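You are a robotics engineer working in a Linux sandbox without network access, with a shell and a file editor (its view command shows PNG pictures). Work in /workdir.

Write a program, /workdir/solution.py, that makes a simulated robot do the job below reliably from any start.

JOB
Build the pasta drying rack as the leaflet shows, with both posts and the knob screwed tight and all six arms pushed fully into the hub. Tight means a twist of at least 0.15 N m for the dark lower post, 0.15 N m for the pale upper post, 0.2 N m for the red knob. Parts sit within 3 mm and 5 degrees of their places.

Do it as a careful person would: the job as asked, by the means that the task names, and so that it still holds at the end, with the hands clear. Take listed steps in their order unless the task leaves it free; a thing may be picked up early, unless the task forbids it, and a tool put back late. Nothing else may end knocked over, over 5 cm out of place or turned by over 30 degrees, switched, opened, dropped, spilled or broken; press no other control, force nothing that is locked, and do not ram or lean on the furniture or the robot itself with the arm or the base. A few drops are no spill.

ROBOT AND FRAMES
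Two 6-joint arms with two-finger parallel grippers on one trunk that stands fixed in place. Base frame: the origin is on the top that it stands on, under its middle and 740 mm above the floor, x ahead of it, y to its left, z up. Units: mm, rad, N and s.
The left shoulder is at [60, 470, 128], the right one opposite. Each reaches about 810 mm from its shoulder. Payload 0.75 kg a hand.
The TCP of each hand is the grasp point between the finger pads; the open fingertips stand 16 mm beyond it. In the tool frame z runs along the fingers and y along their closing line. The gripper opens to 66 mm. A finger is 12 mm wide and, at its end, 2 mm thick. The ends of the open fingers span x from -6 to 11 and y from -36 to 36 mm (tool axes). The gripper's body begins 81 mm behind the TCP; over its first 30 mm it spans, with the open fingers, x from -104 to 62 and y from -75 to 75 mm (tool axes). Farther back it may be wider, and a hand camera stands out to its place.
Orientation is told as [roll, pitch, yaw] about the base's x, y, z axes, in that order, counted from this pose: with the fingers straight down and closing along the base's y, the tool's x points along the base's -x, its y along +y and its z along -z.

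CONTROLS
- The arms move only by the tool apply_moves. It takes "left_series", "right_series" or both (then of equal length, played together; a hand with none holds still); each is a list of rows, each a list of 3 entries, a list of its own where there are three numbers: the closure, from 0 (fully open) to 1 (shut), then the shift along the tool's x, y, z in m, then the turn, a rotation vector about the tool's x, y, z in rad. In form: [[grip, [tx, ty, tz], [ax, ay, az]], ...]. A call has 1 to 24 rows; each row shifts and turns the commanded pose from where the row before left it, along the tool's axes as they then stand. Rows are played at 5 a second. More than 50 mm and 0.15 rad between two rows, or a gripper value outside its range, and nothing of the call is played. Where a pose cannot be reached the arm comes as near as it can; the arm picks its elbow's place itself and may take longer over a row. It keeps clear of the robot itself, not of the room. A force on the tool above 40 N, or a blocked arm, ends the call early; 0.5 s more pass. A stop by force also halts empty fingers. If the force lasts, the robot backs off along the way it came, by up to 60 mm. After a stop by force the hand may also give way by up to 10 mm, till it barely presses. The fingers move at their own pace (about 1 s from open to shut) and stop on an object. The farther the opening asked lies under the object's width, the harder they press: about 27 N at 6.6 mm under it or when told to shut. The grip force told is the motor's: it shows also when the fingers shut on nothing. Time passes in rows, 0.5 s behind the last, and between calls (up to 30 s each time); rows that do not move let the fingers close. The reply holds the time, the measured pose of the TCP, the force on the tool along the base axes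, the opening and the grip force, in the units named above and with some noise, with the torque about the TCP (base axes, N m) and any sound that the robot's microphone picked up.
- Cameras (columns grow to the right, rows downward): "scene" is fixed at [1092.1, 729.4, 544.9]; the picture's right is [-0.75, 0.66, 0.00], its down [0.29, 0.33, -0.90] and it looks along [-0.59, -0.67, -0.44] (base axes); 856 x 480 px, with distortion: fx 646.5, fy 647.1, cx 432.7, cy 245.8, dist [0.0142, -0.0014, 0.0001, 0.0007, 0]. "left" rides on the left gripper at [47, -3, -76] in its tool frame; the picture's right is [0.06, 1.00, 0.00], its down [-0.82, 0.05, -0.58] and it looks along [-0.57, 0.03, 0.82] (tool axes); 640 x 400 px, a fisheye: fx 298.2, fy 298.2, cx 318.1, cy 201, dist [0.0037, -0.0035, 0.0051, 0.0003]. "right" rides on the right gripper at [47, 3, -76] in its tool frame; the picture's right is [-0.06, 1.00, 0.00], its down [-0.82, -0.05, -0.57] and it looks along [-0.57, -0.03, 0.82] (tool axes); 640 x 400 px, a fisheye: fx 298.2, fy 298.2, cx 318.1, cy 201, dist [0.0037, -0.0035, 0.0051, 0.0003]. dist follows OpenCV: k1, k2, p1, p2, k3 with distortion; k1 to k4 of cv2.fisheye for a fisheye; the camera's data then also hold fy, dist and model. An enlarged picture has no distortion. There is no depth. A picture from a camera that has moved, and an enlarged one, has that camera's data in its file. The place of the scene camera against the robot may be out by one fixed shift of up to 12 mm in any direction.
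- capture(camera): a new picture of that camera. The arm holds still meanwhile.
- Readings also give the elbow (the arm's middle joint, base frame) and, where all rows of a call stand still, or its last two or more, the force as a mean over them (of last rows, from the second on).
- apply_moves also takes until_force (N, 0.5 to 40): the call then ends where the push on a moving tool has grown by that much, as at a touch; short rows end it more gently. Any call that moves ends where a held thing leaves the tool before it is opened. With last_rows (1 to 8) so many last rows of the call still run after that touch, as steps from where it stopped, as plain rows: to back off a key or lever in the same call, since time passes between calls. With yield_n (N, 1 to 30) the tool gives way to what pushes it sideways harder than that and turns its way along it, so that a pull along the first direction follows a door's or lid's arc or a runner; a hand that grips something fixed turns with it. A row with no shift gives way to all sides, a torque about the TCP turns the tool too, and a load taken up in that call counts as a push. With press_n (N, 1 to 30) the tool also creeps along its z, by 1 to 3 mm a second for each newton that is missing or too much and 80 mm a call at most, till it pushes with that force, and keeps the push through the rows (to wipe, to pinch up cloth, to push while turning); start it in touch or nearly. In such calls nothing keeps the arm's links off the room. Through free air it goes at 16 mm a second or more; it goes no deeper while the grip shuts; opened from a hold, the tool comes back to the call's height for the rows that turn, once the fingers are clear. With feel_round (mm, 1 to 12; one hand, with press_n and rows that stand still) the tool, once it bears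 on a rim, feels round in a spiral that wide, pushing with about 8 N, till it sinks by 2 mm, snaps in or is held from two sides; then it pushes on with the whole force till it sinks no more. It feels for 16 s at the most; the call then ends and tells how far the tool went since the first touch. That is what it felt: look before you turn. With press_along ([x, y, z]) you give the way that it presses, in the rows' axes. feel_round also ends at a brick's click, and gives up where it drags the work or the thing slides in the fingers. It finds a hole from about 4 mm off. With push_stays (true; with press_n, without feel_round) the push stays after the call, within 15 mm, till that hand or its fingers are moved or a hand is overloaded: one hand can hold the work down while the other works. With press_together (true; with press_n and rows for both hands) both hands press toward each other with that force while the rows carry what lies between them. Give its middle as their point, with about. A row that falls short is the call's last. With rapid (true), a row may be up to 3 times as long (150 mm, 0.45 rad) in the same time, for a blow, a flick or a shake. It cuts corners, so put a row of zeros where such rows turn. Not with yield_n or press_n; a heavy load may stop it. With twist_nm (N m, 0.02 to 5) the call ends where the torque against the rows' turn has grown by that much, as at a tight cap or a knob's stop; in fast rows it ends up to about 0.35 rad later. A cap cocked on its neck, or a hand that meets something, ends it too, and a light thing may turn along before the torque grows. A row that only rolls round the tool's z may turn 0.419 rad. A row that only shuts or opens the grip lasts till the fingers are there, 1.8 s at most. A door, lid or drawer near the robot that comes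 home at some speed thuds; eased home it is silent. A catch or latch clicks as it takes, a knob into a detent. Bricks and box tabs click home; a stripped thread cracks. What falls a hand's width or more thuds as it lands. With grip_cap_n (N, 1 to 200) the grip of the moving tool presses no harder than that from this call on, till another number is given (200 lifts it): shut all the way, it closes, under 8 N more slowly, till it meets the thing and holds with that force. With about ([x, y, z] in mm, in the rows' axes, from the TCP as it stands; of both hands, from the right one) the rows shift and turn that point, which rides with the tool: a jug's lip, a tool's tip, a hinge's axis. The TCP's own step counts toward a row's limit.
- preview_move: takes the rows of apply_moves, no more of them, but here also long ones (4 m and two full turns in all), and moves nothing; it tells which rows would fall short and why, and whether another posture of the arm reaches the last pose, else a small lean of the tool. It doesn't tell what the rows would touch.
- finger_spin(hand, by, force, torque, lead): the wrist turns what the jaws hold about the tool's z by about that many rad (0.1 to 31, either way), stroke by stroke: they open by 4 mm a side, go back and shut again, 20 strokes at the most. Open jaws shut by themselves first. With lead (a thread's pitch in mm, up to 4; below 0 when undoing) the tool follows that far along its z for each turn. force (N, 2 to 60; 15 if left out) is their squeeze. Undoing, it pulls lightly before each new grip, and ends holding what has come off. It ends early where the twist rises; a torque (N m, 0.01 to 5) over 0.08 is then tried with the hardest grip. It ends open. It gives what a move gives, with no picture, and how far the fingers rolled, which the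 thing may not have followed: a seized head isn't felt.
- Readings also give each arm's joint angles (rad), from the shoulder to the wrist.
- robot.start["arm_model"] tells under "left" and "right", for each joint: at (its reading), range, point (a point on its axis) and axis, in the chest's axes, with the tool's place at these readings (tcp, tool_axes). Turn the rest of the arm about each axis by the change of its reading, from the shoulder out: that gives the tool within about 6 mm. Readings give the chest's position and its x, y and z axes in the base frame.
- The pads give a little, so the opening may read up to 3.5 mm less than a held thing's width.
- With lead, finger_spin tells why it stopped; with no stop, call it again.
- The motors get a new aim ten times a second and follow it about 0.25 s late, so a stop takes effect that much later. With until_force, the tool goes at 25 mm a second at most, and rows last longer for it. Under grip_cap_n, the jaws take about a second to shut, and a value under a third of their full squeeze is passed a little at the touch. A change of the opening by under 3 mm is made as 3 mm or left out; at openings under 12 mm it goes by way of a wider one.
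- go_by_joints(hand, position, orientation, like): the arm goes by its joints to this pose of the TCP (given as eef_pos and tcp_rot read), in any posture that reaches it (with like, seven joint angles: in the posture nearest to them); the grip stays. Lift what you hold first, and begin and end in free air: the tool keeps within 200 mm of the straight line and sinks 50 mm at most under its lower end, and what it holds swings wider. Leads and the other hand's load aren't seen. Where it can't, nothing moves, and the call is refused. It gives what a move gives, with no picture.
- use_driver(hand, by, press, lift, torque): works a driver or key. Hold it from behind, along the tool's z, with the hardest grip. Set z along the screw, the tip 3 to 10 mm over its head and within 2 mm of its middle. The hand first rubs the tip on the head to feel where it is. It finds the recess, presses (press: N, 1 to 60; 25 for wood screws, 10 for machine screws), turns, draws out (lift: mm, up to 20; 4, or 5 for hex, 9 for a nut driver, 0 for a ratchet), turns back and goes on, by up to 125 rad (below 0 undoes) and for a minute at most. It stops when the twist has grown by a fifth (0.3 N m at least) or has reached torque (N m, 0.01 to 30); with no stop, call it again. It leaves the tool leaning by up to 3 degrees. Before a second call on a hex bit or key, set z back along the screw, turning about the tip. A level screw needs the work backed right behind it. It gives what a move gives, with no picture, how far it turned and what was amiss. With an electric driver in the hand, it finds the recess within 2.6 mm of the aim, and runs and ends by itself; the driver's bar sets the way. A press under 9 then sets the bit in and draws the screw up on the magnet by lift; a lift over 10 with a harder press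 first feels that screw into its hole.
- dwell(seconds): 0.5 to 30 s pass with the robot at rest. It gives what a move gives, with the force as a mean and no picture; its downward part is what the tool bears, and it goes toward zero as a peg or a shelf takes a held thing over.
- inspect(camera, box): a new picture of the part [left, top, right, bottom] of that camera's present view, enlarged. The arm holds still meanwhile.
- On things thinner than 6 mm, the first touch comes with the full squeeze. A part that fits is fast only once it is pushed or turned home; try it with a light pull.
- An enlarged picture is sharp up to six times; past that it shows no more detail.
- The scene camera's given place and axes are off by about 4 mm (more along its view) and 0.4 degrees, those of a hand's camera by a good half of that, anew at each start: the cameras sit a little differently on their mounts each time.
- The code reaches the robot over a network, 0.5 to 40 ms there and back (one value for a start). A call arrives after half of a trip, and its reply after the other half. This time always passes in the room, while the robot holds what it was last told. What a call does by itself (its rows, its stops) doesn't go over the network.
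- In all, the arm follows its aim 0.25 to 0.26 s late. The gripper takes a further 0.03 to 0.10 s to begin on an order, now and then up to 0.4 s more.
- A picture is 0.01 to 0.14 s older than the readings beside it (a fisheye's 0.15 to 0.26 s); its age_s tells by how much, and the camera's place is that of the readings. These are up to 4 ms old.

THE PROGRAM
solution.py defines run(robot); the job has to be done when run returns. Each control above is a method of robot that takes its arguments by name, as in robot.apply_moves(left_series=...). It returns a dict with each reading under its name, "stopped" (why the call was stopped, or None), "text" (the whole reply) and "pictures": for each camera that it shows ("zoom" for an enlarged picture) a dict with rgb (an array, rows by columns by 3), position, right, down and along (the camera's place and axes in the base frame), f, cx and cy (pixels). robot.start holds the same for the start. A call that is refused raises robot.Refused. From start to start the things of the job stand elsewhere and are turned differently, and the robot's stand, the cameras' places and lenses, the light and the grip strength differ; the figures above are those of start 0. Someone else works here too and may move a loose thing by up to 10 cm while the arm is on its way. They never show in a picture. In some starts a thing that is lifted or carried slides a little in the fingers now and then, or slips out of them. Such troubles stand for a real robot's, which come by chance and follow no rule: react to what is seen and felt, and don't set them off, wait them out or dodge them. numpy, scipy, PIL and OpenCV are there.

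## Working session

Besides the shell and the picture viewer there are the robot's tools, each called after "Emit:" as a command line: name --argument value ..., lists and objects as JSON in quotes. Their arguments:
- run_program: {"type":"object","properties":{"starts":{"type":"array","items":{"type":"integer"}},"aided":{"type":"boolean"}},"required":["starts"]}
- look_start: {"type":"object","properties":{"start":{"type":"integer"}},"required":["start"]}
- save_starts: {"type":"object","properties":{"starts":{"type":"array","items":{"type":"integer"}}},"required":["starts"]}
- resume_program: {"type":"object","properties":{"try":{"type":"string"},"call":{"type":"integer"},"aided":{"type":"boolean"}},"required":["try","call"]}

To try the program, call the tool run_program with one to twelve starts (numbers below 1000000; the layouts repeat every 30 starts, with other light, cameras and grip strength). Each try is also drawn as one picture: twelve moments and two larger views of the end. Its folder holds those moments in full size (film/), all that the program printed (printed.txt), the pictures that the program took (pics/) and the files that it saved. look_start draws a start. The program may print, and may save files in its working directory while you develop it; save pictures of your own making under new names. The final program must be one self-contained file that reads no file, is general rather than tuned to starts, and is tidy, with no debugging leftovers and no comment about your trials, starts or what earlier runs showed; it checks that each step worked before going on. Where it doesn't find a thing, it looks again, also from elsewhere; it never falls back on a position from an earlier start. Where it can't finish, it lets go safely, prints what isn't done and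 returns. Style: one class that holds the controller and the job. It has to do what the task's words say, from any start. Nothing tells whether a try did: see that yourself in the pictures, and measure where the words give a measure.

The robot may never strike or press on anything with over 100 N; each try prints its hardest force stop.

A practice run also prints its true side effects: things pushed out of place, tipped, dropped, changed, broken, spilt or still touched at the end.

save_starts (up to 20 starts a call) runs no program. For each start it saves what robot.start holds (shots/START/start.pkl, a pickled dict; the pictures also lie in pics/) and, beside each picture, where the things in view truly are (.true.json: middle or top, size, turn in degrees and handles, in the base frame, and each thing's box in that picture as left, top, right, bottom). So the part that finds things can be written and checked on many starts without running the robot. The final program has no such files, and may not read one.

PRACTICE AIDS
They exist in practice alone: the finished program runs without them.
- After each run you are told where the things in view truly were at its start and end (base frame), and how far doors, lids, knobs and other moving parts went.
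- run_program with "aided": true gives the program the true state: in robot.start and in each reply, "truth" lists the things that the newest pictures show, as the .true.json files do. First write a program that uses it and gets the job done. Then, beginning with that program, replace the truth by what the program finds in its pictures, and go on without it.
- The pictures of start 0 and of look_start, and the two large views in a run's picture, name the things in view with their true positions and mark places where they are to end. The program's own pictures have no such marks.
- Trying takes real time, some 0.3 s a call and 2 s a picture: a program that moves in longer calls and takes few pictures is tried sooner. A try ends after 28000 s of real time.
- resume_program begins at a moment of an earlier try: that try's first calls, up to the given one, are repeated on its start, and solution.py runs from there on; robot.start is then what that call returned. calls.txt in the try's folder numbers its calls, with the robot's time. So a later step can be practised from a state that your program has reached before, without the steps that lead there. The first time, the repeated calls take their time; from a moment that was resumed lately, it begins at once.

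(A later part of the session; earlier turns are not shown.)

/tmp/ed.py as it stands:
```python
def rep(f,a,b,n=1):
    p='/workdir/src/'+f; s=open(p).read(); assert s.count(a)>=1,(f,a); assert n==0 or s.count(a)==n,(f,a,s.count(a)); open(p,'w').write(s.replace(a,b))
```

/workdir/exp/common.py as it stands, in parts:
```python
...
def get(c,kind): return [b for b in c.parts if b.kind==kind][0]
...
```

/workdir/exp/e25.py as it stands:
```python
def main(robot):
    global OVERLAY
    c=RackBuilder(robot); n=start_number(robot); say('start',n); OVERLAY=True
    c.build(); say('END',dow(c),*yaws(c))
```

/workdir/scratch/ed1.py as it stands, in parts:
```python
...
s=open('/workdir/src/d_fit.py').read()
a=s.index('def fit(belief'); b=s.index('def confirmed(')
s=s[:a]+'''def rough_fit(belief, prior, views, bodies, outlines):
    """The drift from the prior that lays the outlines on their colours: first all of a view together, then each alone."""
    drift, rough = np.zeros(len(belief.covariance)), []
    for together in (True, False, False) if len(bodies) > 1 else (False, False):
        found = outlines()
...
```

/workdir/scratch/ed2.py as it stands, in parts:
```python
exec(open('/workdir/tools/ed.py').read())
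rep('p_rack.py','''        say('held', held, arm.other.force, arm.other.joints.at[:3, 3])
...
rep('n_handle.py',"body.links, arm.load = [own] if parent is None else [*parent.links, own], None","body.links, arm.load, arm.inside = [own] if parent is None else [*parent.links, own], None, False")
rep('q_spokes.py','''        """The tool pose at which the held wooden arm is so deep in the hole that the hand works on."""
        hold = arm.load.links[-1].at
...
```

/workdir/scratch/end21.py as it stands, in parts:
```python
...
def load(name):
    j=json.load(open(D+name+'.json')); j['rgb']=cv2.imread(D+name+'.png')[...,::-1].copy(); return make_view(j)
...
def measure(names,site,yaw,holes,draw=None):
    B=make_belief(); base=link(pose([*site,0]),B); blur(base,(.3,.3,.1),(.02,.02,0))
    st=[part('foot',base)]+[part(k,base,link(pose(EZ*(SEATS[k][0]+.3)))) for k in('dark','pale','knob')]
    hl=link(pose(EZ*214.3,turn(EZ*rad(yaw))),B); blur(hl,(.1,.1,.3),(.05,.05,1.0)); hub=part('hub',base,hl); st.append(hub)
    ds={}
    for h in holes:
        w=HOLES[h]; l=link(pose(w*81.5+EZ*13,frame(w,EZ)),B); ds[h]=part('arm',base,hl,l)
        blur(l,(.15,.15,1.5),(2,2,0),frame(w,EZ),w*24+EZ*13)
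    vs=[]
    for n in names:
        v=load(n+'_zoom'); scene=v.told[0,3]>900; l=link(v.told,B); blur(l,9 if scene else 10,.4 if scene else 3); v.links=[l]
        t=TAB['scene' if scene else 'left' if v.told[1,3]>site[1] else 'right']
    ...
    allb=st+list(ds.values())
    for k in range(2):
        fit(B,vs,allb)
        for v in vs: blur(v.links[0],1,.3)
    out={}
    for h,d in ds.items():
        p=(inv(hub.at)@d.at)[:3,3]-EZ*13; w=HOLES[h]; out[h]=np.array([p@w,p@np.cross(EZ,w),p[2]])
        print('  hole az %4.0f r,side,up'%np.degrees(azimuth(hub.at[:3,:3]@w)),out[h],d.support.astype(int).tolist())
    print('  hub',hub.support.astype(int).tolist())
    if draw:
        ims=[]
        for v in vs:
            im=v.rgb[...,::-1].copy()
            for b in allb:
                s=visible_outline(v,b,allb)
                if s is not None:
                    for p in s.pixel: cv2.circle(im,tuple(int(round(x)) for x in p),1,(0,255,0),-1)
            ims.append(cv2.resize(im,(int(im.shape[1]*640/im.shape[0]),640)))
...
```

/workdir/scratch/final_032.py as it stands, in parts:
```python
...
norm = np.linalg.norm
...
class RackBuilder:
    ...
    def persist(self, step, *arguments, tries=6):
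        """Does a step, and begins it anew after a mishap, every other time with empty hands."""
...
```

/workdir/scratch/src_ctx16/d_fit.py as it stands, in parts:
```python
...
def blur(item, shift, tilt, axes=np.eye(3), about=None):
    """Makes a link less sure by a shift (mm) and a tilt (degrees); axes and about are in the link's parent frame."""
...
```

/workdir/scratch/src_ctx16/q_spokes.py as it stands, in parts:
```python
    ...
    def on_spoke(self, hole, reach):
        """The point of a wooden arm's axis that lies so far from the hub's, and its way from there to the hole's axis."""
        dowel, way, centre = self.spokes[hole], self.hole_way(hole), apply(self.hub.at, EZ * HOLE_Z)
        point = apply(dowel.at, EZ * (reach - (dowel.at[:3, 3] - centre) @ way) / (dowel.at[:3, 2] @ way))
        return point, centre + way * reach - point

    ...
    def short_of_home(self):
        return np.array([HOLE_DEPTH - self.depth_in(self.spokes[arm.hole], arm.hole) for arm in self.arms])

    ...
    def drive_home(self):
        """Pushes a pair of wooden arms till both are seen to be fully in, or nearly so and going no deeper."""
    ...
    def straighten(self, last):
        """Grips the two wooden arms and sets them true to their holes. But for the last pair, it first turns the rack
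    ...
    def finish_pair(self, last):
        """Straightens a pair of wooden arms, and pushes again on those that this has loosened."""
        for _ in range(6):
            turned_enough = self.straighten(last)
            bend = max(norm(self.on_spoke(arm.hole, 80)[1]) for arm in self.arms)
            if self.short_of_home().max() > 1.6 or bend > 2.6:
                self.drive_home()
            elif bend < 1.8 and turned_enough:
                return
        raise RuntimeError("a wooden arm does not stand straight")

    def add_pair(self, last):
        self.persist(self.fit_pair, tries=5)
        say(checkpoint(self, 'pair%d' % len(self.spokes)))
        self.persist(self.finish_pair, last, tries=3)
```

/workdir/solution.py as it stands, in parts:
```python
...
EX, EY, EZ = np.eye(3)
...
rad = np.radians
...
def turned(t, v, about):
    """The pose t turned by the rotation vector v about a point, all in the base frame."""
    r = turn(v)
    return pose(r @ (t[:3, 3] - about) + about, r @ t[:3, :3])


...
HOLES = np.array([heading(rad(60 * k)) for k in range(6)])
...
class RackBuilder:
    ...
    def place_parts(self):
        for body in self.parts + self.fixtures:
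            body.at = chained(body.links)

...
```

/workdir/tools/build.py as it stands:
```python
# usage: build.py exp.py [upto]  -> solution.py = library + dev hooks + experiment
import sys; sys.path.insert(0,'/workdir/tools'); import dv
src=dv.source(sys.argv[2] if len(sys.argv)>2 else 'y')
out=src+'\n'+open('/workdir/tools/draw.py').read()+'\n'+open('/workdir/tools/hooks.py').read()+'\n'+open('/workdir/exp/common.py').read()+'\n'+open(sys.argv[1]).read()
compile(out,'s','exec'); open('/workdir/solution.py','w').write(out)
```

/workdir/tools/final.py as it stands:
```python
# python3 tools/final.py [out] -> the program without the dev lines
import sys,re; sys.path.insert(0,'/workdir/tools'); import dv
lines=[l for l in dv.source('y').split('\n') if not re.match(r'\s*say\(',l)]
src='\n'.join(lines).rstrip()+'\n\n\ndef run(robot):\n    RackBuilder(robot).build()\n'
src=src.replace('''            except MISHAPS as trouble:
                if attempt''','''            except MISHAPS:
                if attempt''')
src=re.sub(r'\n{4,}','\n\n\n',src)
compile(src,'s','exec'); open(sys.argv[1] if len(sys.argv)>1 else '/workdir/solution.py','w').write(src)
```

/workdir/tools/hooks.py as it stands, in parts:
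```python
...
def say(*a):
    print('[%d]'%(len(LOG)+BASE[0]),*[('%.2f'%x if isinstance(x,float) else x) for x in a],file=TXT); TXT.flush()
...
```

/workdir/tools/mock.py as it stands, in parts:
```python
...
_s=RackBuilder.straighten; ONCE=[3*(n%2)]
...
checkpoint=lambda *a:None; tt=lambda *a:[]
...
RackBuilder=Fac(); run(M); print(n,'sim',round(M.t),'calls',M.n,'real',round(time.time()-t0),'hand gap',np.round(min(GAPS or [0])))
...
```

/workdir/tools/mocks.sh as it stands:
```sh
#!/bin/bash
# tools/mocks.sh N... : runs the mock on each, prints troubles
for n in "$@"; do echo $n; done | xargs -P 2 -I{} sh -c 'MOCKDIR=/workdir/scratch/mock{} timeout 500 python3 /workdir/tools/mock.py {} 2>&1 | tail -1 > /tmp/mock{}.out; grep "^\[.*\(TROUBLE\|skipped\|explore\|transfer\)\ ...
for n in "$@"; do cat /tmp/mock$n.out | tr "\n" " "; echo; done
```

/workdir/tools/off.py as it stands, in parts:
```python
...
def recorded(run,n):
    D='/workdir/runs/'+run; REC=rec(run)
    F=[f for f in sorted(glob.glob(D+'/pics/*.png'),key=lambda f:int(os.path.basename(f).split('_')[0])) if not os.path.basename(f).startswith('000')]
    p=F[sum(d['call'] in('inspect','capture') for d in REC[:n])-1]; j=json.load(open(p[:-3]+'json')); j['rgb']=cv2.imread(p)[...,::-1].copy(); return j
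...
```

View /workdir/scratch/a.png

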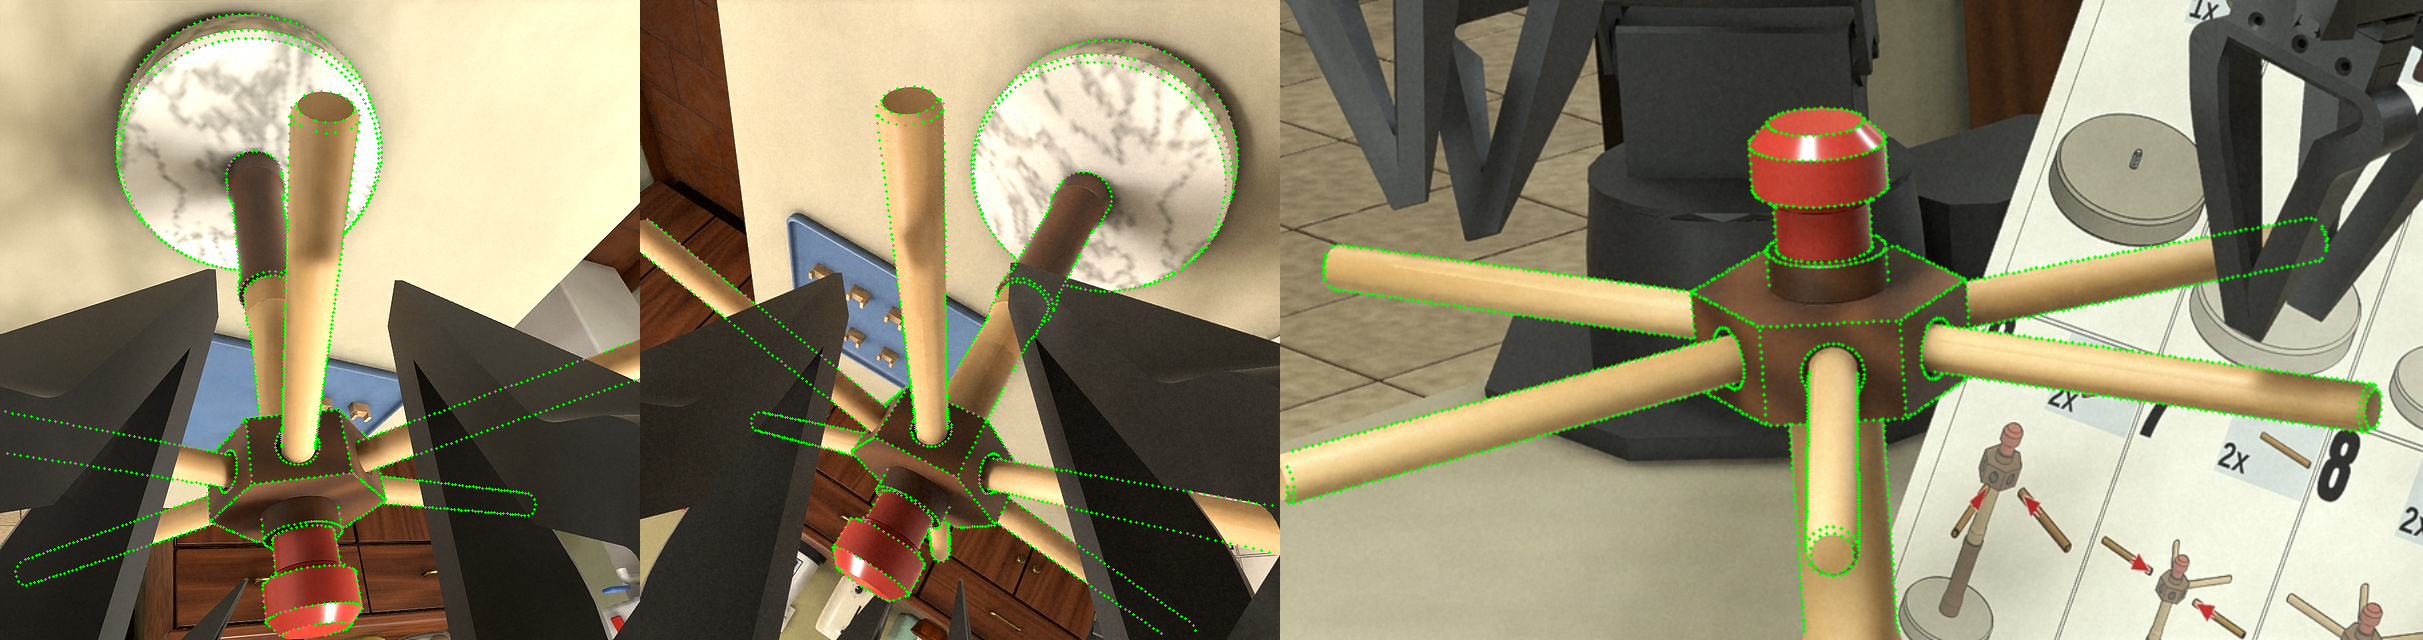

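```bash
cd /workdir; cat > scratch/ser21.py <<'E'
import sys; sys.argv=['x']; __name__='m'
exec(open('/workdir/scratch/end21.py').read())
fs=sorted((os.path.basename(f)[:-5] for f in glob.glob(D+'*.json')),key=lambda f:int(f.split('_')[0]))[3:]
calls=[l.split() for l in open(D+'../calls.txt')]; pc=[(int(c[0]),float(c[1])) for c in calls if c[3] in('inspect','capture')]
assert len(pc)==len(fs),(len(pc),len(fs))
groups=[];cur=[]
for f,(n,t) in zip(fs,pc):
    if cur and n!=cur[-1][1]+1: groups.append(cur); cur=[]
    cur.append((f,n,t))
groups.append(cur)
import pickle; pickle.dump(groups,open('/workdir/scratch/g21.pkl','wb'))
for g in groups:
    if 1500<g[0][2]<3750:
        P=[np.array(json.load(open(D+f+'.json'))['position']) for f,_,_ in g]
        print(g[0][0][:-5],g[0][1],int(g[0][2]),len(g),' '.join('S' if p[0]>900 else '%d,%d,%d'%tuple(p) for p in P[:4]))
E
python3 scratch/ser21.py | awk 'NR<=75 || NR>=150' | cut -c1-90
```

```text
{'left': array([254., 254., 214.]), 'right': array([246., 223., 183.]), 'scene': array([20
782 724 1505 1 551,-366,117
786 727 1510 1 560,-352,94
790 731 1516 2 564,-348,100 S
794 735 1523 4 S S S S
799 740 1528 1 569,429,119
806 747 1540 1 568,417,95
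812 753 1550 2 567,414,104 S
817 758 1562 8 447,-183,285 S 446,-183,286 S
828 769 1573 2 447,-178,272 S
833 774 1580 2 446,-176,275 S
836 777 1583 2 445,-169,276 S
840 780 1588 2 444,-167,276 S
843 783 1595 2 347,214,279 S
849 789 1604 2 351,200,279 S
853 793 1609 2 352,197,279 S
856 796 1613 2 354,190,280 S
865 805 1625 3 358,184,283 437,-156,291 S
874 814 1640 3 336,268,285 460,-237,282 S
906 845 1690 4 338,254,281 453,-221,273 S S
911 850 1696 2 302,189,292 S
917 856 1705 2 429,-177,303 S
924 863 1718 3 520,164,264 258,-85,279 S
928 867 1723 3 517,168,261 260,-86,278 S
932 871 1727 3 516,169,260 262,-88,279 S
936 875 1731 3 517,169,261 263,-89,280 S
940 879 1735 3 517,170,261 264,-89,282 S
944 883 1738 3 515,171,261 265,-90,282 S
952 891 1750 3 514,195,280 255,-93,310 S
962 900 1774 3 556,217,256 233,-161,275 S
986 924 1815 3 552,217,265 237,-152,281 S
991 929 1821 3 555,220,268 230,-156,287 S
1014 951 1857 4 556,219,287 241,-154,289 S S
1019 956 1863 2 513,191,309 S
1030 967 1881 2 270,-114,313 S
1039 976 1894 3 515,174,277 279,-106,282 S
1043 980 1898 3 516,173,272 280,-107,284 S
1050 987 1908 3 513,191,296 274,-116,314 S
1057 994 1931 3 559,215,257 231,-152,276 S
1081 1017 1969 4 553,215,265 238,-150,282 S S
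1086 1022 1974 2 514,191,297 S
1090 1026 1979 2 272,-115,308 S
1097 1033 1988 3 515,174,273 279,-108,281 S
1101 1037 1992 3 516,172,273 280,-109,287 S
1105 1041 1996 3 516,171,270 280,-109,287 S
1109 1045 2000 3 517,171,270 281,-109,285 S
1116 1052 2011 3 514,189,294 273,-117,313 S
1123 1059 2033 3 558,216,258 234,-152,276 S
1147 1082 2071 4 555,218,268 243,-150,282 S S
1152 1087 2077 2 513,192,299 S
1158 1093 2087 2 282,-121,310 S
1163 1098 2093 3 516,175,277 288,-114,281 S
1167 1102 2097 3 516,175,273 287,-113,283 S
1171 1106 2101 3 517,177,274 287,-111,286 S
1175 1110 2105 3 516,176,273 286,-111,286 S
1182 1117 2114 3 513,194,297 279,-119,316 S
1189 1124 2137 3 555,219,258 241,-156,275 S
1214 1148 2176 4 554,223,268 252,-156,283 S S
1219 1153 2182 2 513,196,299 S
1226 1160 2193 2 288,-120,309 S
1234 1168 2203 3 516,181,277 295,-112,281 S
1238 1172 2208 3 516,180,272 295,-112,287 S
1242 1176 2212 3 517,181,272 295,-112,284 S
1249 1183 2222 3 513,198,296 288,-122,311 S
1256 1190 2244 3 554,224,260 248,-159,275 S
1281 1214 2284 4 552,227,266 255,-155,282 S S
1286 1219 2289 2 511,200,305 S
1290 1223 2295 2 290,-122,309 S
1295 1228 2300 3 514,181,275 298,-114,282 S
1299 1232 2304 3 516,180,270 298,-114,283 S
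1306 1239 2314 3 512,196,293 291,-122,311 S
1313 1246 2329 1 S
1315 1248 2334 2 512,194,294 S
1325 1258 2353 2 289,-120,309 S
1332 1265 2362 3 516,181,272 299,-114,282 S
1901 1828 3273 3 518,202,287 298,-118,315 S
1909 1835 3296 3 573,221,258 260,-158,276 S
1935 1861 3339 4 569,225,269 270,-154,281 S S
1940 1866 3344 2 519,203,288 S
1947 1873 3354 2 304,-120,307 S
1955 1881 3365 3 526,184,268 311,-111,281 S
1959 1885 3369 3 528,182,262 310,-111,283 S
1963 1889 3373 3 528,183,262 310,-110,285 S
1967 1893 3376 3 528,184,261 311,-109,284 S
1974 1900 3386 3 522,205,281 302,-118,313 S
1981 1907 3409 3 572,226,258 264,-160,277 S
2006 1932 3450 4 573,230,272 277,-150,280 S S
2011 1937 3454 2 524,211,291 S
2018 1943 3463 2 311,-114,308 S
2024 1949 3470 3 529,191,270 318,-107,281 S
2028 1953 3474 3 527,192,265 317,-106,284 S
2035 1960 3484 3 519,211,286 310,-114,311 S
2043 1968 3507 3 574,234,260 275,-156,275 S
2069 1994 3550 3 569,233,271 280,-152,281 S
2076 2001 3564 2 S S
2079 2004 3570 2 531,199,294 S
2082 2007 3576 2 308,-112,313 S
2085 2010 3579 2 309,-113,309 S
2090 2015 3585 2 318,-107,280 S
2093 2018 3588 2 522,209,285 S
2099 2024 3596 2 528,193,269 S
2108 2033 3608 3 527,193,267 318,-106,283 S
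2112 2037 3612 2 527,194,264 S
2115 2040 3616 2 528,194,264 S
2118 2043 3619 2 529,193,264 S
2121 2046 3623 2 317,-111,281 S
2131 2056 3639 3 527,192,263 301,-93,277 S
2136 2060 3644 2 300,-96,273 S
2139 2063 3647 2 296,-99,271 S
2148 2072 3659 3 525,191,265 299,-96,272 S
2157 2081 3673 3 569,241,266 278,-163,279 S
2183 2107 3717 4 569,239,272 283,-152,280 S S
2188 2112 3722 2 530,208,302 S
2193 2117 3729 2 313,-117,312 S
2198 2122 3734 3 534,190,278 321,-108,284 S
2202 2126 3738 3 534,189,274 321,-108,284 S
2209 2133 3748 3 530,207,299 314,-114,310 S
```

```bash
cd /workdir; cat > scratch/ser21b.py <<'E'
import sys; sys.argv=['x']; __name__='m'
src=open('/workdir/scratch/end21.py').read().replace("blur(base,(.3,.3,.1),(.02,.02,0))","blur(base,(3,3,.1),(.02,.02,0))").replace("(.05,.05,1.0)","(.05,.05,3.0)").replace("    print('  hub',hub.support.astype(int).tolist())\n","")
exec(src)
import pickle; G={g[0][0][:-5]:g for g in pickle.load(open('/workdir/scratch/g21.pkl','rb'))}
for k,site,what in (('944',(412,12),'gripped'),('952',(412,12),'let go'),('1043',(414,14),'gripped'),('1050',(414,14),'let go'),('1175',(420,16),'gripped'),('1182',(420,16),'let go'),('2028',(438,26),'gripped'),('2035',(438,26),'let go'),('2157',(440,28),'left in after fallback'),('2202',(442,28),'gripped'),('2209',(442,28),'let go')):
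    print(k,what); measure([f[:-5] for f,_,_ in G[k]][:3],site,48,(0,3),'/workdir/scratch/b%s.png'%k)
E
python3 scratch/ser21b.py; python3 - <<'E'
import json,numpy as np
D='/workdir/runs/032_start21/pics/'
for n in (2109,2121,2132,2136,2139,2149):
    j=json.load(open(D+'%d_zoom.json'%n)); print(n,j['position'],j['right'],j['down'])
E
```

```text
{'left': array([254., 254., 214.]), 'right': array([246., 223., 183.]), 'scene': array([206., 201., 168.])}
944 gripped
  hole az   46 r,side,up [80.9 -0.3  0.2] [[167, 179], [0, 0], [112, 112]]
  hole az -134 r,side,up [81.7 -0.7  0.5] [[4, 7], [161, 172], [0, 7]]
952 let go
  hole az   46 r,side,up [81.6  0.2  0.9] [[177, 177], [24, 24], [146, 152]]
  hole az -134 r,side,up [83.8  0.5 -3.6] [[20, 20], [187, 187], [0, 0]]
1043 gripped
  hole az   46 r,side,up [78.  -0.4 -0.8] [[145, 164], [0, 0], [124, 125]]
  hole az -134 r,side,up [82.1  0.4 -0.1] [[3, 15], [161, 169], [0, 0]]
1050 let go
  hole az   46 r,side,up [81.9  0.1 -0.5] [[174, 176], [0, 0], [182, 184]]
  hole az -134 r,side,up [81.8 -0.3 -3. ] [[39, 40], [155, 174], [23, 30]]
1175 gripped
  hole az   48 r,side,up [81.6 -0.2  0.1] [[162, 176], [0, 0], [120, 122]]
  hole az -132 r,side,up [81.9  0.2  0. ] [[3, 13], [150, 156], [0, 0]]
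1182 let go
  hole az   47 r,side,up [81.4  0.3  0.4] [[173, 173], [0, 0], [182, 185]]
  hole az -133 r,side,up [81.9 -0.1 -3.6] [[39, 39], [175, 175], [0, 0]]
2028 gripped
  hole az   50 r,side,up [82.9 -1.1 -0.5] [[146, 173], [0, 0], [39, 45]]
  hole az -130 r,side,up [82.   1.4  0.1] [[7, 9], [158, 162], [0, 0]]
2035 let go
  hole az   49 r,side,up [81.2 -0.  -0.1] [[173, 173], [0, 0], [161, 161]]
  hole az -131 r,side,up [82.1  0.1 -2.8] [[38, 38], [179, 180], [0, 0]]
2157 left in after fallback
  hole az   47 r,side,up [80.7  1.4 -0.2] [[181, 183], [0, 0], [43, 47]]
  hole az -133 r,side,up [75.3  0.2  3. ] [[5, 14], [116, 142], [0, 0]]
2202 gripped
  hole az   50 r,side,up [81.3 -1.  -0. ] [[166, 177], [0, 0], [57, 57]]
  hole az -130 r,side,up [82.1  0.4 -0.3] [[3, 12], [152, 165], [0, 0]]
2209 let go
  hole az   50 r,side,up [81.1 -0.7 -0.3] [[171, 171], [0, 0], [152, 152]]
  hole az -130 r,side,up [81.7 -0.  -0.3] [[47, 47], [166, 169], [0, 0]]
2109 [318.9, -106.3, 283.4] [-0.6996, 0.7145, 0.0165] [0.4278, 0.4002, 0.8104]
2121 [317.9, -111.4, 281.9] [-0.709, 0.7051, 0.0127] [0.4241, 0.4119, 0.8065]
2132 [301.3, -93.8, 277.0] [-0.6302, 0.6426, -0.436] [0.1401, 0.6463, 0.7501]
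2136 [300.2, -96.4, 273.3] [-0.6268, 0.6419, -0.4416] [0.1258, 0.6427, 0.7558]
2139 [296.6, -99.8, 271.9] [-0.6257, 0.6447, -0.4392] [0.123, 0.6375, 0.7605]
2149 [299.6, -96.2, 272.6] [-0.6239, 0.6477, -0.4373] [0.1192, 0.6319, 0.7658]
```

```bash
cd /workdir/runs/032_start24; sed -n 305,350p calls.txt | awk '{printf "%s:%s:%s  ", $1,$2,substr($4,1,3)} END{print ""}'; python3 - <<'E'
import cv2,numpy as np,glob,os
fs=sorted((os.path.basename(f) for f in glob.glob('pics/*.png')),key=lambda f:int(f.split('_')[0]))[3:]
calls=[l.split() for l in open('calls.txt')]; pc=[int(c[0]) for c in calls if c[3] in('inspect','capture')]
sel=[(f,n) for f,n in zip(fs,pc) if n<328][-6:]+[(f,n) for f,n in zip(fs,pc) if n>329][:6]
ims=[]
for f,n in sel:
    i=cv2.imread('pics/'+f); s=min(400/i.shape[1],330/i.shape[0]); i=cv2.resize(i,None,fx=s,fy=s,interpolation=cv2.INTER_AREA)
    i=np.pad(i,((0,330-i.shape[0]),(0,400-i.shape[1]),(0,0))); cv2.putText(i,str(n),(5,22),0,.7,(0,255,0),2); ims.append(i)
cv2.imwrite('/workdir/scratch/a.png',np.vstack([np.hstack(ims[k:k+4]) for k in(0,4,8)]))
E
```

```text
305:679.3:app  306:679.3:ins  307:679.4:ins  308:683.0:app  309:688.4:app  310:694.2:app  311:697.6:app  312:697.6:ins  313:697.8:ins  314:697.9:ins  315:698.0:ins  316:698.9:ins  317:705.1:app  318:705.1:ins  319:707.6:app  320:707.6:ins  321:709.7:app  322:711.5:app  323:712.6:app  324:715.7:app  325:715.7:ins  326:715.8:ins  327:721.1:app  328:722.1:dwe  329:723.1:dwe  330:724.2:app  331:729.2:app  332:729.2:ins  333:729.4:ins  334:729.9:ins  335:730.0:ins  336:730.0:ins  337:734.4:ins  338:740.0:app  339:740.0:ins  340:742.9:app  341:744.6:app  342:746.3:app  343:746.4:ins  344:748.6:app  345:750.4:app  346:751.5:app  347:754.6:app  348:754.6:ins  349:754.8:ins  350:760.7:app  
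```

View /workdir/scratch/a.png

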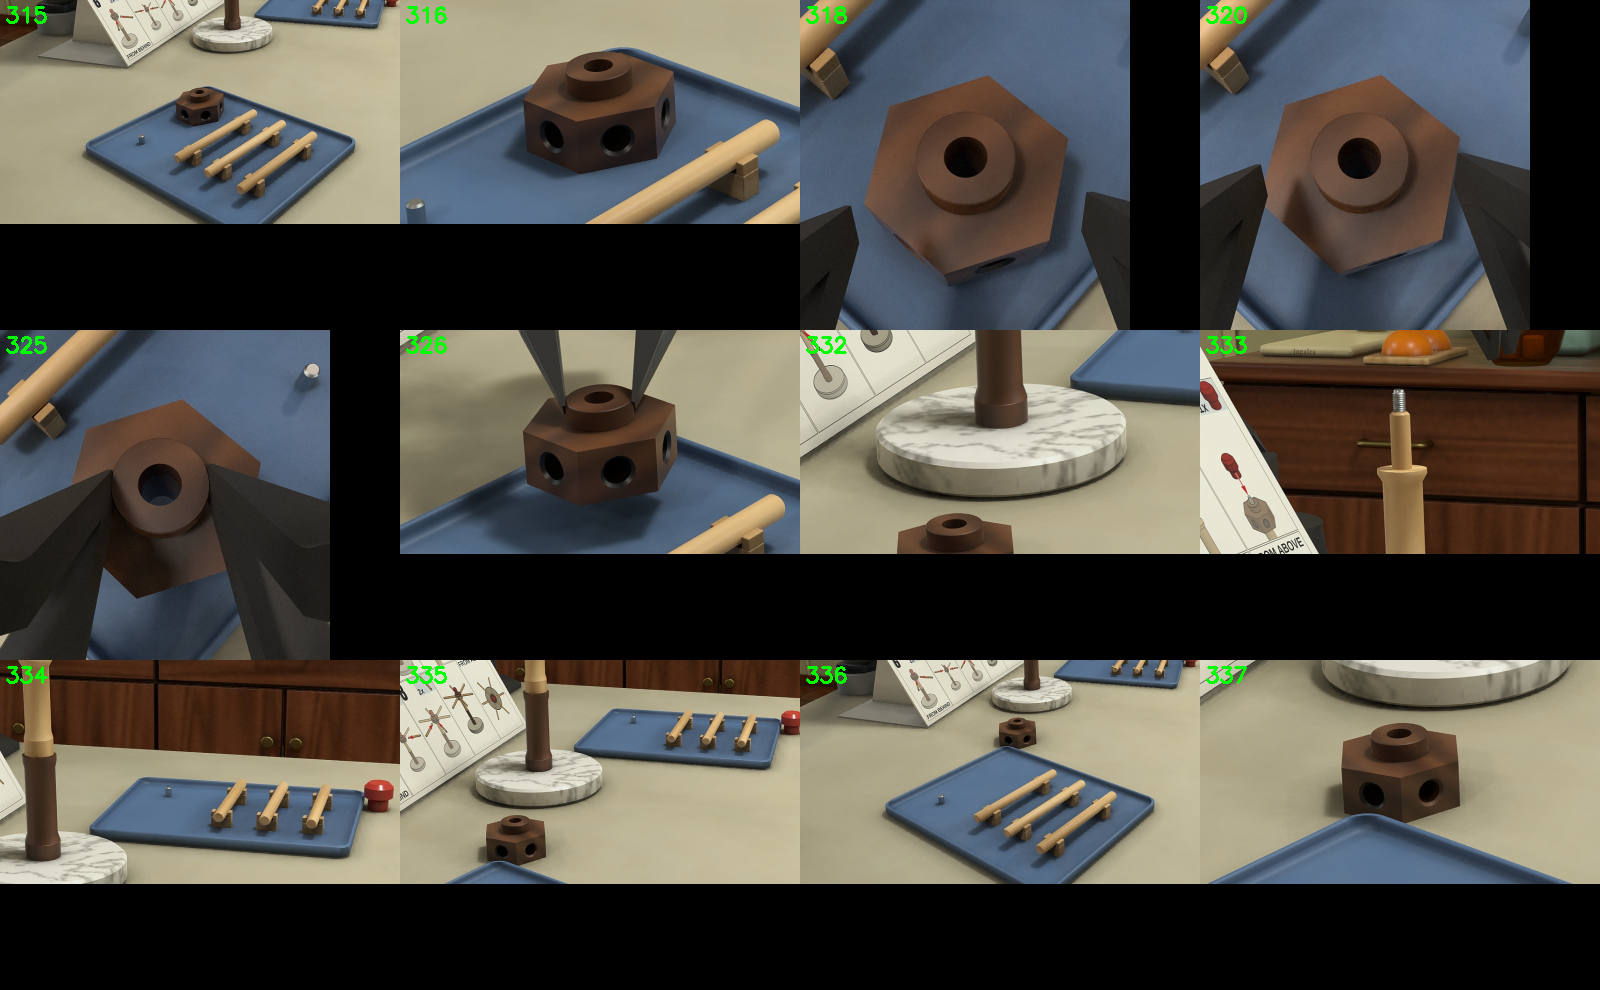

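```bash
cd /workdir
python3 - <<'E'
exec(open('/workdir/tools/ed.py').read())
rep('q_spokes.py','''        """Straightens a pair of wooden arms, and pushes again on those that this has loosened."""
        for _ in range(6):
            turned_enough = self.straighten(last)
            bend = max(norm(self.on_spoke(arm.hole, 80)[1]) for arm in self.arms)
            if self.short_of_home().max() > 1.6 or bend > 2.6:
                self.drive_home()
            elif bend < 1.8 and turned_enough:
                return
        raise RuntimeError("a wooden arm does not stand straight")

    def add_pair(self, last):
        self.persist(self.fit_pair, tries=5)
        say(checkpoint(self, 'pair%d' % len(self.spokes)))
        self.persist(self.finish_pair, last, tries=3)''','''        """Straightens a pair of wooden arms, and pushes again on those that this has drawn out. Tells whether both are
        fast; one that keeps sagging when it is let go is loose in its hole."""
        sags = np.zeros(2)
        for _ in range(6):
            turned_enough = self.straighten(last)
            misses = np.array([self.on_spoke(arm.hole, 80)[1] for arm in self.arms])
            bend, sags = norm(misses, axis=1).max(), sags + (misses[:, 2] > 2.2)
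            if sags.max() > 1:
                return False
            if self.short_of_home().max() > 1.6 or bend > 2.6:
                self.drive_home()
            elif bend < 1.8 and turned_enough:
                return True
        raise RuntimeError("a wooden arm does not stand straight")

    def add_pair(self, last):
        for _ in range(3):
            self.persist(self.fit_pair, tries=5)
            say(checkpoint(self, 'pair%d' % len(self.spokes)))
            if self.persist(self.finish_pair, last, tries=3):
                return
        raise RuntimeError("a wooden arm stays loose in its hole")''')
E
sed -n 50,200p tools/mock.py
```

```text
            if s.hole_way(h)@f<-.9*norm(f) and s.tip_in_hole(d,h)[2]<18.5: d.links[-1].at[:3,3]-=HOLES[h]*min(3,18.51-s.tip_in_hole(d,h)[2])
    if eff[0][0].load:
        P=[arm_points(a,a.q,12) for a in s.arms]; D=norm(P[0][0][:,None]-P[1][0],axis=2)-P[0][1][:,None]-P[1][1]; GAPS.append(D.min()); return None
    return _e(s,[(a,t,f*.02) for a,t,f in eff])
GAPS=[]
RackBuilder.exert=exert
_d=RackBuilder.try_depth
def try_depth(s,a,d,w=0):
    M.width=12; now=s.depth_held(a)
    return _d(s,a,(max(now,6.3) if now>6 else d) if caught(a) else d,w)
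_w=RackBuilder.twist
def twist(s,a):
    r=_w(s,a); a.load.tw=getattr(a.load,'tw',0)+1; say('twisted',a.name,np.degrees(a.roll)); return r
RackBuilder.try_depth=try_depth; RackBuilder.twist=twist; dow=lambda c:''
_s=RackBuilder.straighten; ONCE=[3*(n%2)]
def straighten(s,last):
    M.width=12
    if ONCE[0]: ONCE[0]-=1; raise RuntimeError('mock')
    return _s(s,last)
RackBuilder.straighten=straighten
checkpoint=lambda *a:None; tt=lambda *a:[]
_R=RackBuilder; t0=time.time()
class Fac:
    def __call__(s,r): return C
    def __getattr__(s,k): return getattr(_R,k)
RackBuilder=Fac(); run(M); print(n,'sim',round(M.t),'calls',M.n,'real',round(time.time()-t0),'hand gap',np.round(min(GAPS or [0])))
if len(sys.argv)>2: exec(open('/workdir/'+sys.argv[2]).read())
```

```bash
cd /workdir; python3 - <<'E'
p='/workdir/tools/mock.py'; s=open(p).read()
s=s.replace("""    return _s(s,last)
""","""    r=_s(s,last)
    if os.environ.get('SAG') and len(s.spokes)==int(os.environ['SAG']) and not REG:
        d=s.spokes[s.right.hole]; w=HOLES[s.right.hole]; own=d.links[-1]
        own.at=turned(own.at,np.cross(EZ,w)*rad(3.3),w*24+EZ*13); s.place_parts(); say('TROUBLE mock sag',s.on_spoke(s.right.hole,80)[1].round(1))
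    return r
REG=[]; _rg=RackBuilder.regrip
def regrip(s,a): REG.append(1); say('TROUBLE mock regrip',a.name); return _rg(s,a)
RackBuilder.regrip=regrip
""")
open(p,'w').write(s)
E
python3 tools/build.py exp/e25.py; SAG=4 tools/mocks.sh 0 4; SAG=2 tools/mocks.sh 2 10;  SAG=6 tools/mocks.sh 16 18; tools/mocks.sh 3 7; cp scratch/final_032.py solution.py
```

```text
0 sim 1918 calls 796 real 40 hand gap 35.0 [28] explore right 1 0.1s;[524] TROUBLE mock sag [ 0.  -0.   3.2];[576] TROUBLE mock sag [-0.   0.   6.5];[579] TROUBLE mock regrip right;[582] TROUBLE mock regrip left; 
4 sim 1942 calls 808 real 28 hand gap 37.0 [537] TROUBLE mock sag [ 0.  -0.   3.2];[588] TROUBLE mock sag [-0.   0.   6.5];[591] TROUBLE mock regrip right;[594] TROUBLE mock regrip left; 
2 sim 1937 calls 808 real 26 hand gap 37.0 [352] TROUBLE mock sag [ 0.  -0.   3.2];[406] TROUBLE mock sag [-0.   0.   6.5];[408] TROUBLE mock regrip right;[411] TROUBLE mock regrip left; 
10 sim 1951 calls 805 real 34 hand gap 35.0 [86] explore left 2 0.3s;[429] TROUBLE mock sag [0.  0.  3.2];[482] TROUBLE mock sag [ 0.  -0.   6.5];[485] TROUBLE mock regrip right;[488] TROUBLE mock regrip left; 
16 sim 1947 calls 811 real 37 hand gap 37.0 [88] explore left 2 0.3s;[127] explore left 2 0.1s;[162] explore left 2 1.6s;[211] explore left 3 0.4s;[655] TROUBLE mock sag [0.  0.  3.2];[713] TROUBLE mock sag [0.  0.  6.5];[715] TROUBLE mock regrip right;[718] TROUBLE mock regrip left; 
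18 sim 1903 calls 799 real 54 hand gap 35.0 [79] explore left 2 1.5s;[118] explore left 2 0.6s;[152] explore left 2 0.6s;[203] explore left 2 0.2s;[644] TROUBLE mock sag [0.  0.  3.2];[702] TROUBLE mock sag [0.  0.  6.5];[704] TROUBLE mock regrip right;[707] TROUBLE mock regrip left; 
3 sim 1819 calls 746 real 29 hand gap 35.0 [411] TROUBLE finish_pair mock Traceback (most recent call last):;RuntimeError: mock;[415] TROUBLE finish_pair mock Traceback (most recent call last):;RuntimeError: mock;[417] TROUBLE finish_pair mock ;[417] TROUBLE add_pair mock Traceback (most recent call last):;RuntimeError: mock;[421] TROUBLE mock regrip right;[424] TROUBLE mock regrip left; 
7 sim 1888 calls 782 real 25 hand gap 35.0 [107] explore left 2 0.6s;[146] explore left 2 0.3s;[437] TROUBLE finish_pair mock Traceback (most recent call last):;RuntimeError: mock;[441] TROUBLE finish_pair mock Traceback (most recent call last):;RuntimeError: mock;[443] TROUBLE finish_pair mock ;[443] TROUBLE add_pair mock Traceback (most recent call last):;RuntimeError: mock;[447] TROUBLE mock regrip right;[450] TROUBLE mock regrip left; 
```

```bash
cd /workdir; cp -r src scratch/src_ctx16b; python3 tools/final.py; python3 tools/lint.py solution.py; cp solution.py scratch/final_033.py; diff scratch/final_032.py solution.py; ls -d runs/*_start{150,152,154,157,160,163,166,168,169,171} 2>/dev/null
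```

```text
unused top ['run']
unused methods []
attrs only stored set()
record fields unread {'tag'}
UNDEFINED in persist {'tries'}
look 2620 print("The drying rack is built.")
look 2622 print(f"Stopped, as {trouble}. Not fitted: {', '.join(undone)}.")
look 2626 print(f"The hands are not clear, as {trouble}.")
2631 lines
2544c2544,2546
<         """Straightens a pair of wooden arms, and pushes again on those that this has loosened."""
---
>         """Straightens a pair of wooden arms, and pushes again on those that this has drawn out. Tells whether both are
>         fast; one that keeps sagging when it is let go is loose in its hole."""
>         sags = np.zeros(2)
2547c2549,2552
<             bend = max(norm(self.on_spoke(arm.hole, 80)[1]) for arm in self.arms)
---
>             misses = np.array([self.on_spoke(arm.hole, 80)[1] for arm in self.arms])
>             bend, sags = norm(misses, axis=1).max(), sags + (misses[:, 2] > 2.2)
>             if sags.max() > 1:
>                 return False
2551c2556
<                 return
---
>                 return True
2555,2556c2560,2564
<         self.persist(self.fit_pair, tries=5)
<         self.persist(self.finish_pair, last, tries=3)
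---
>         for _ in range(3):
>             self.persist(self.fit_pair, tries=5)
>             if self.persist(self.finish_pair, last, tries=3):
>                 return
>         raise RuntimeError("a wooden arm stays loose in its hole")
```

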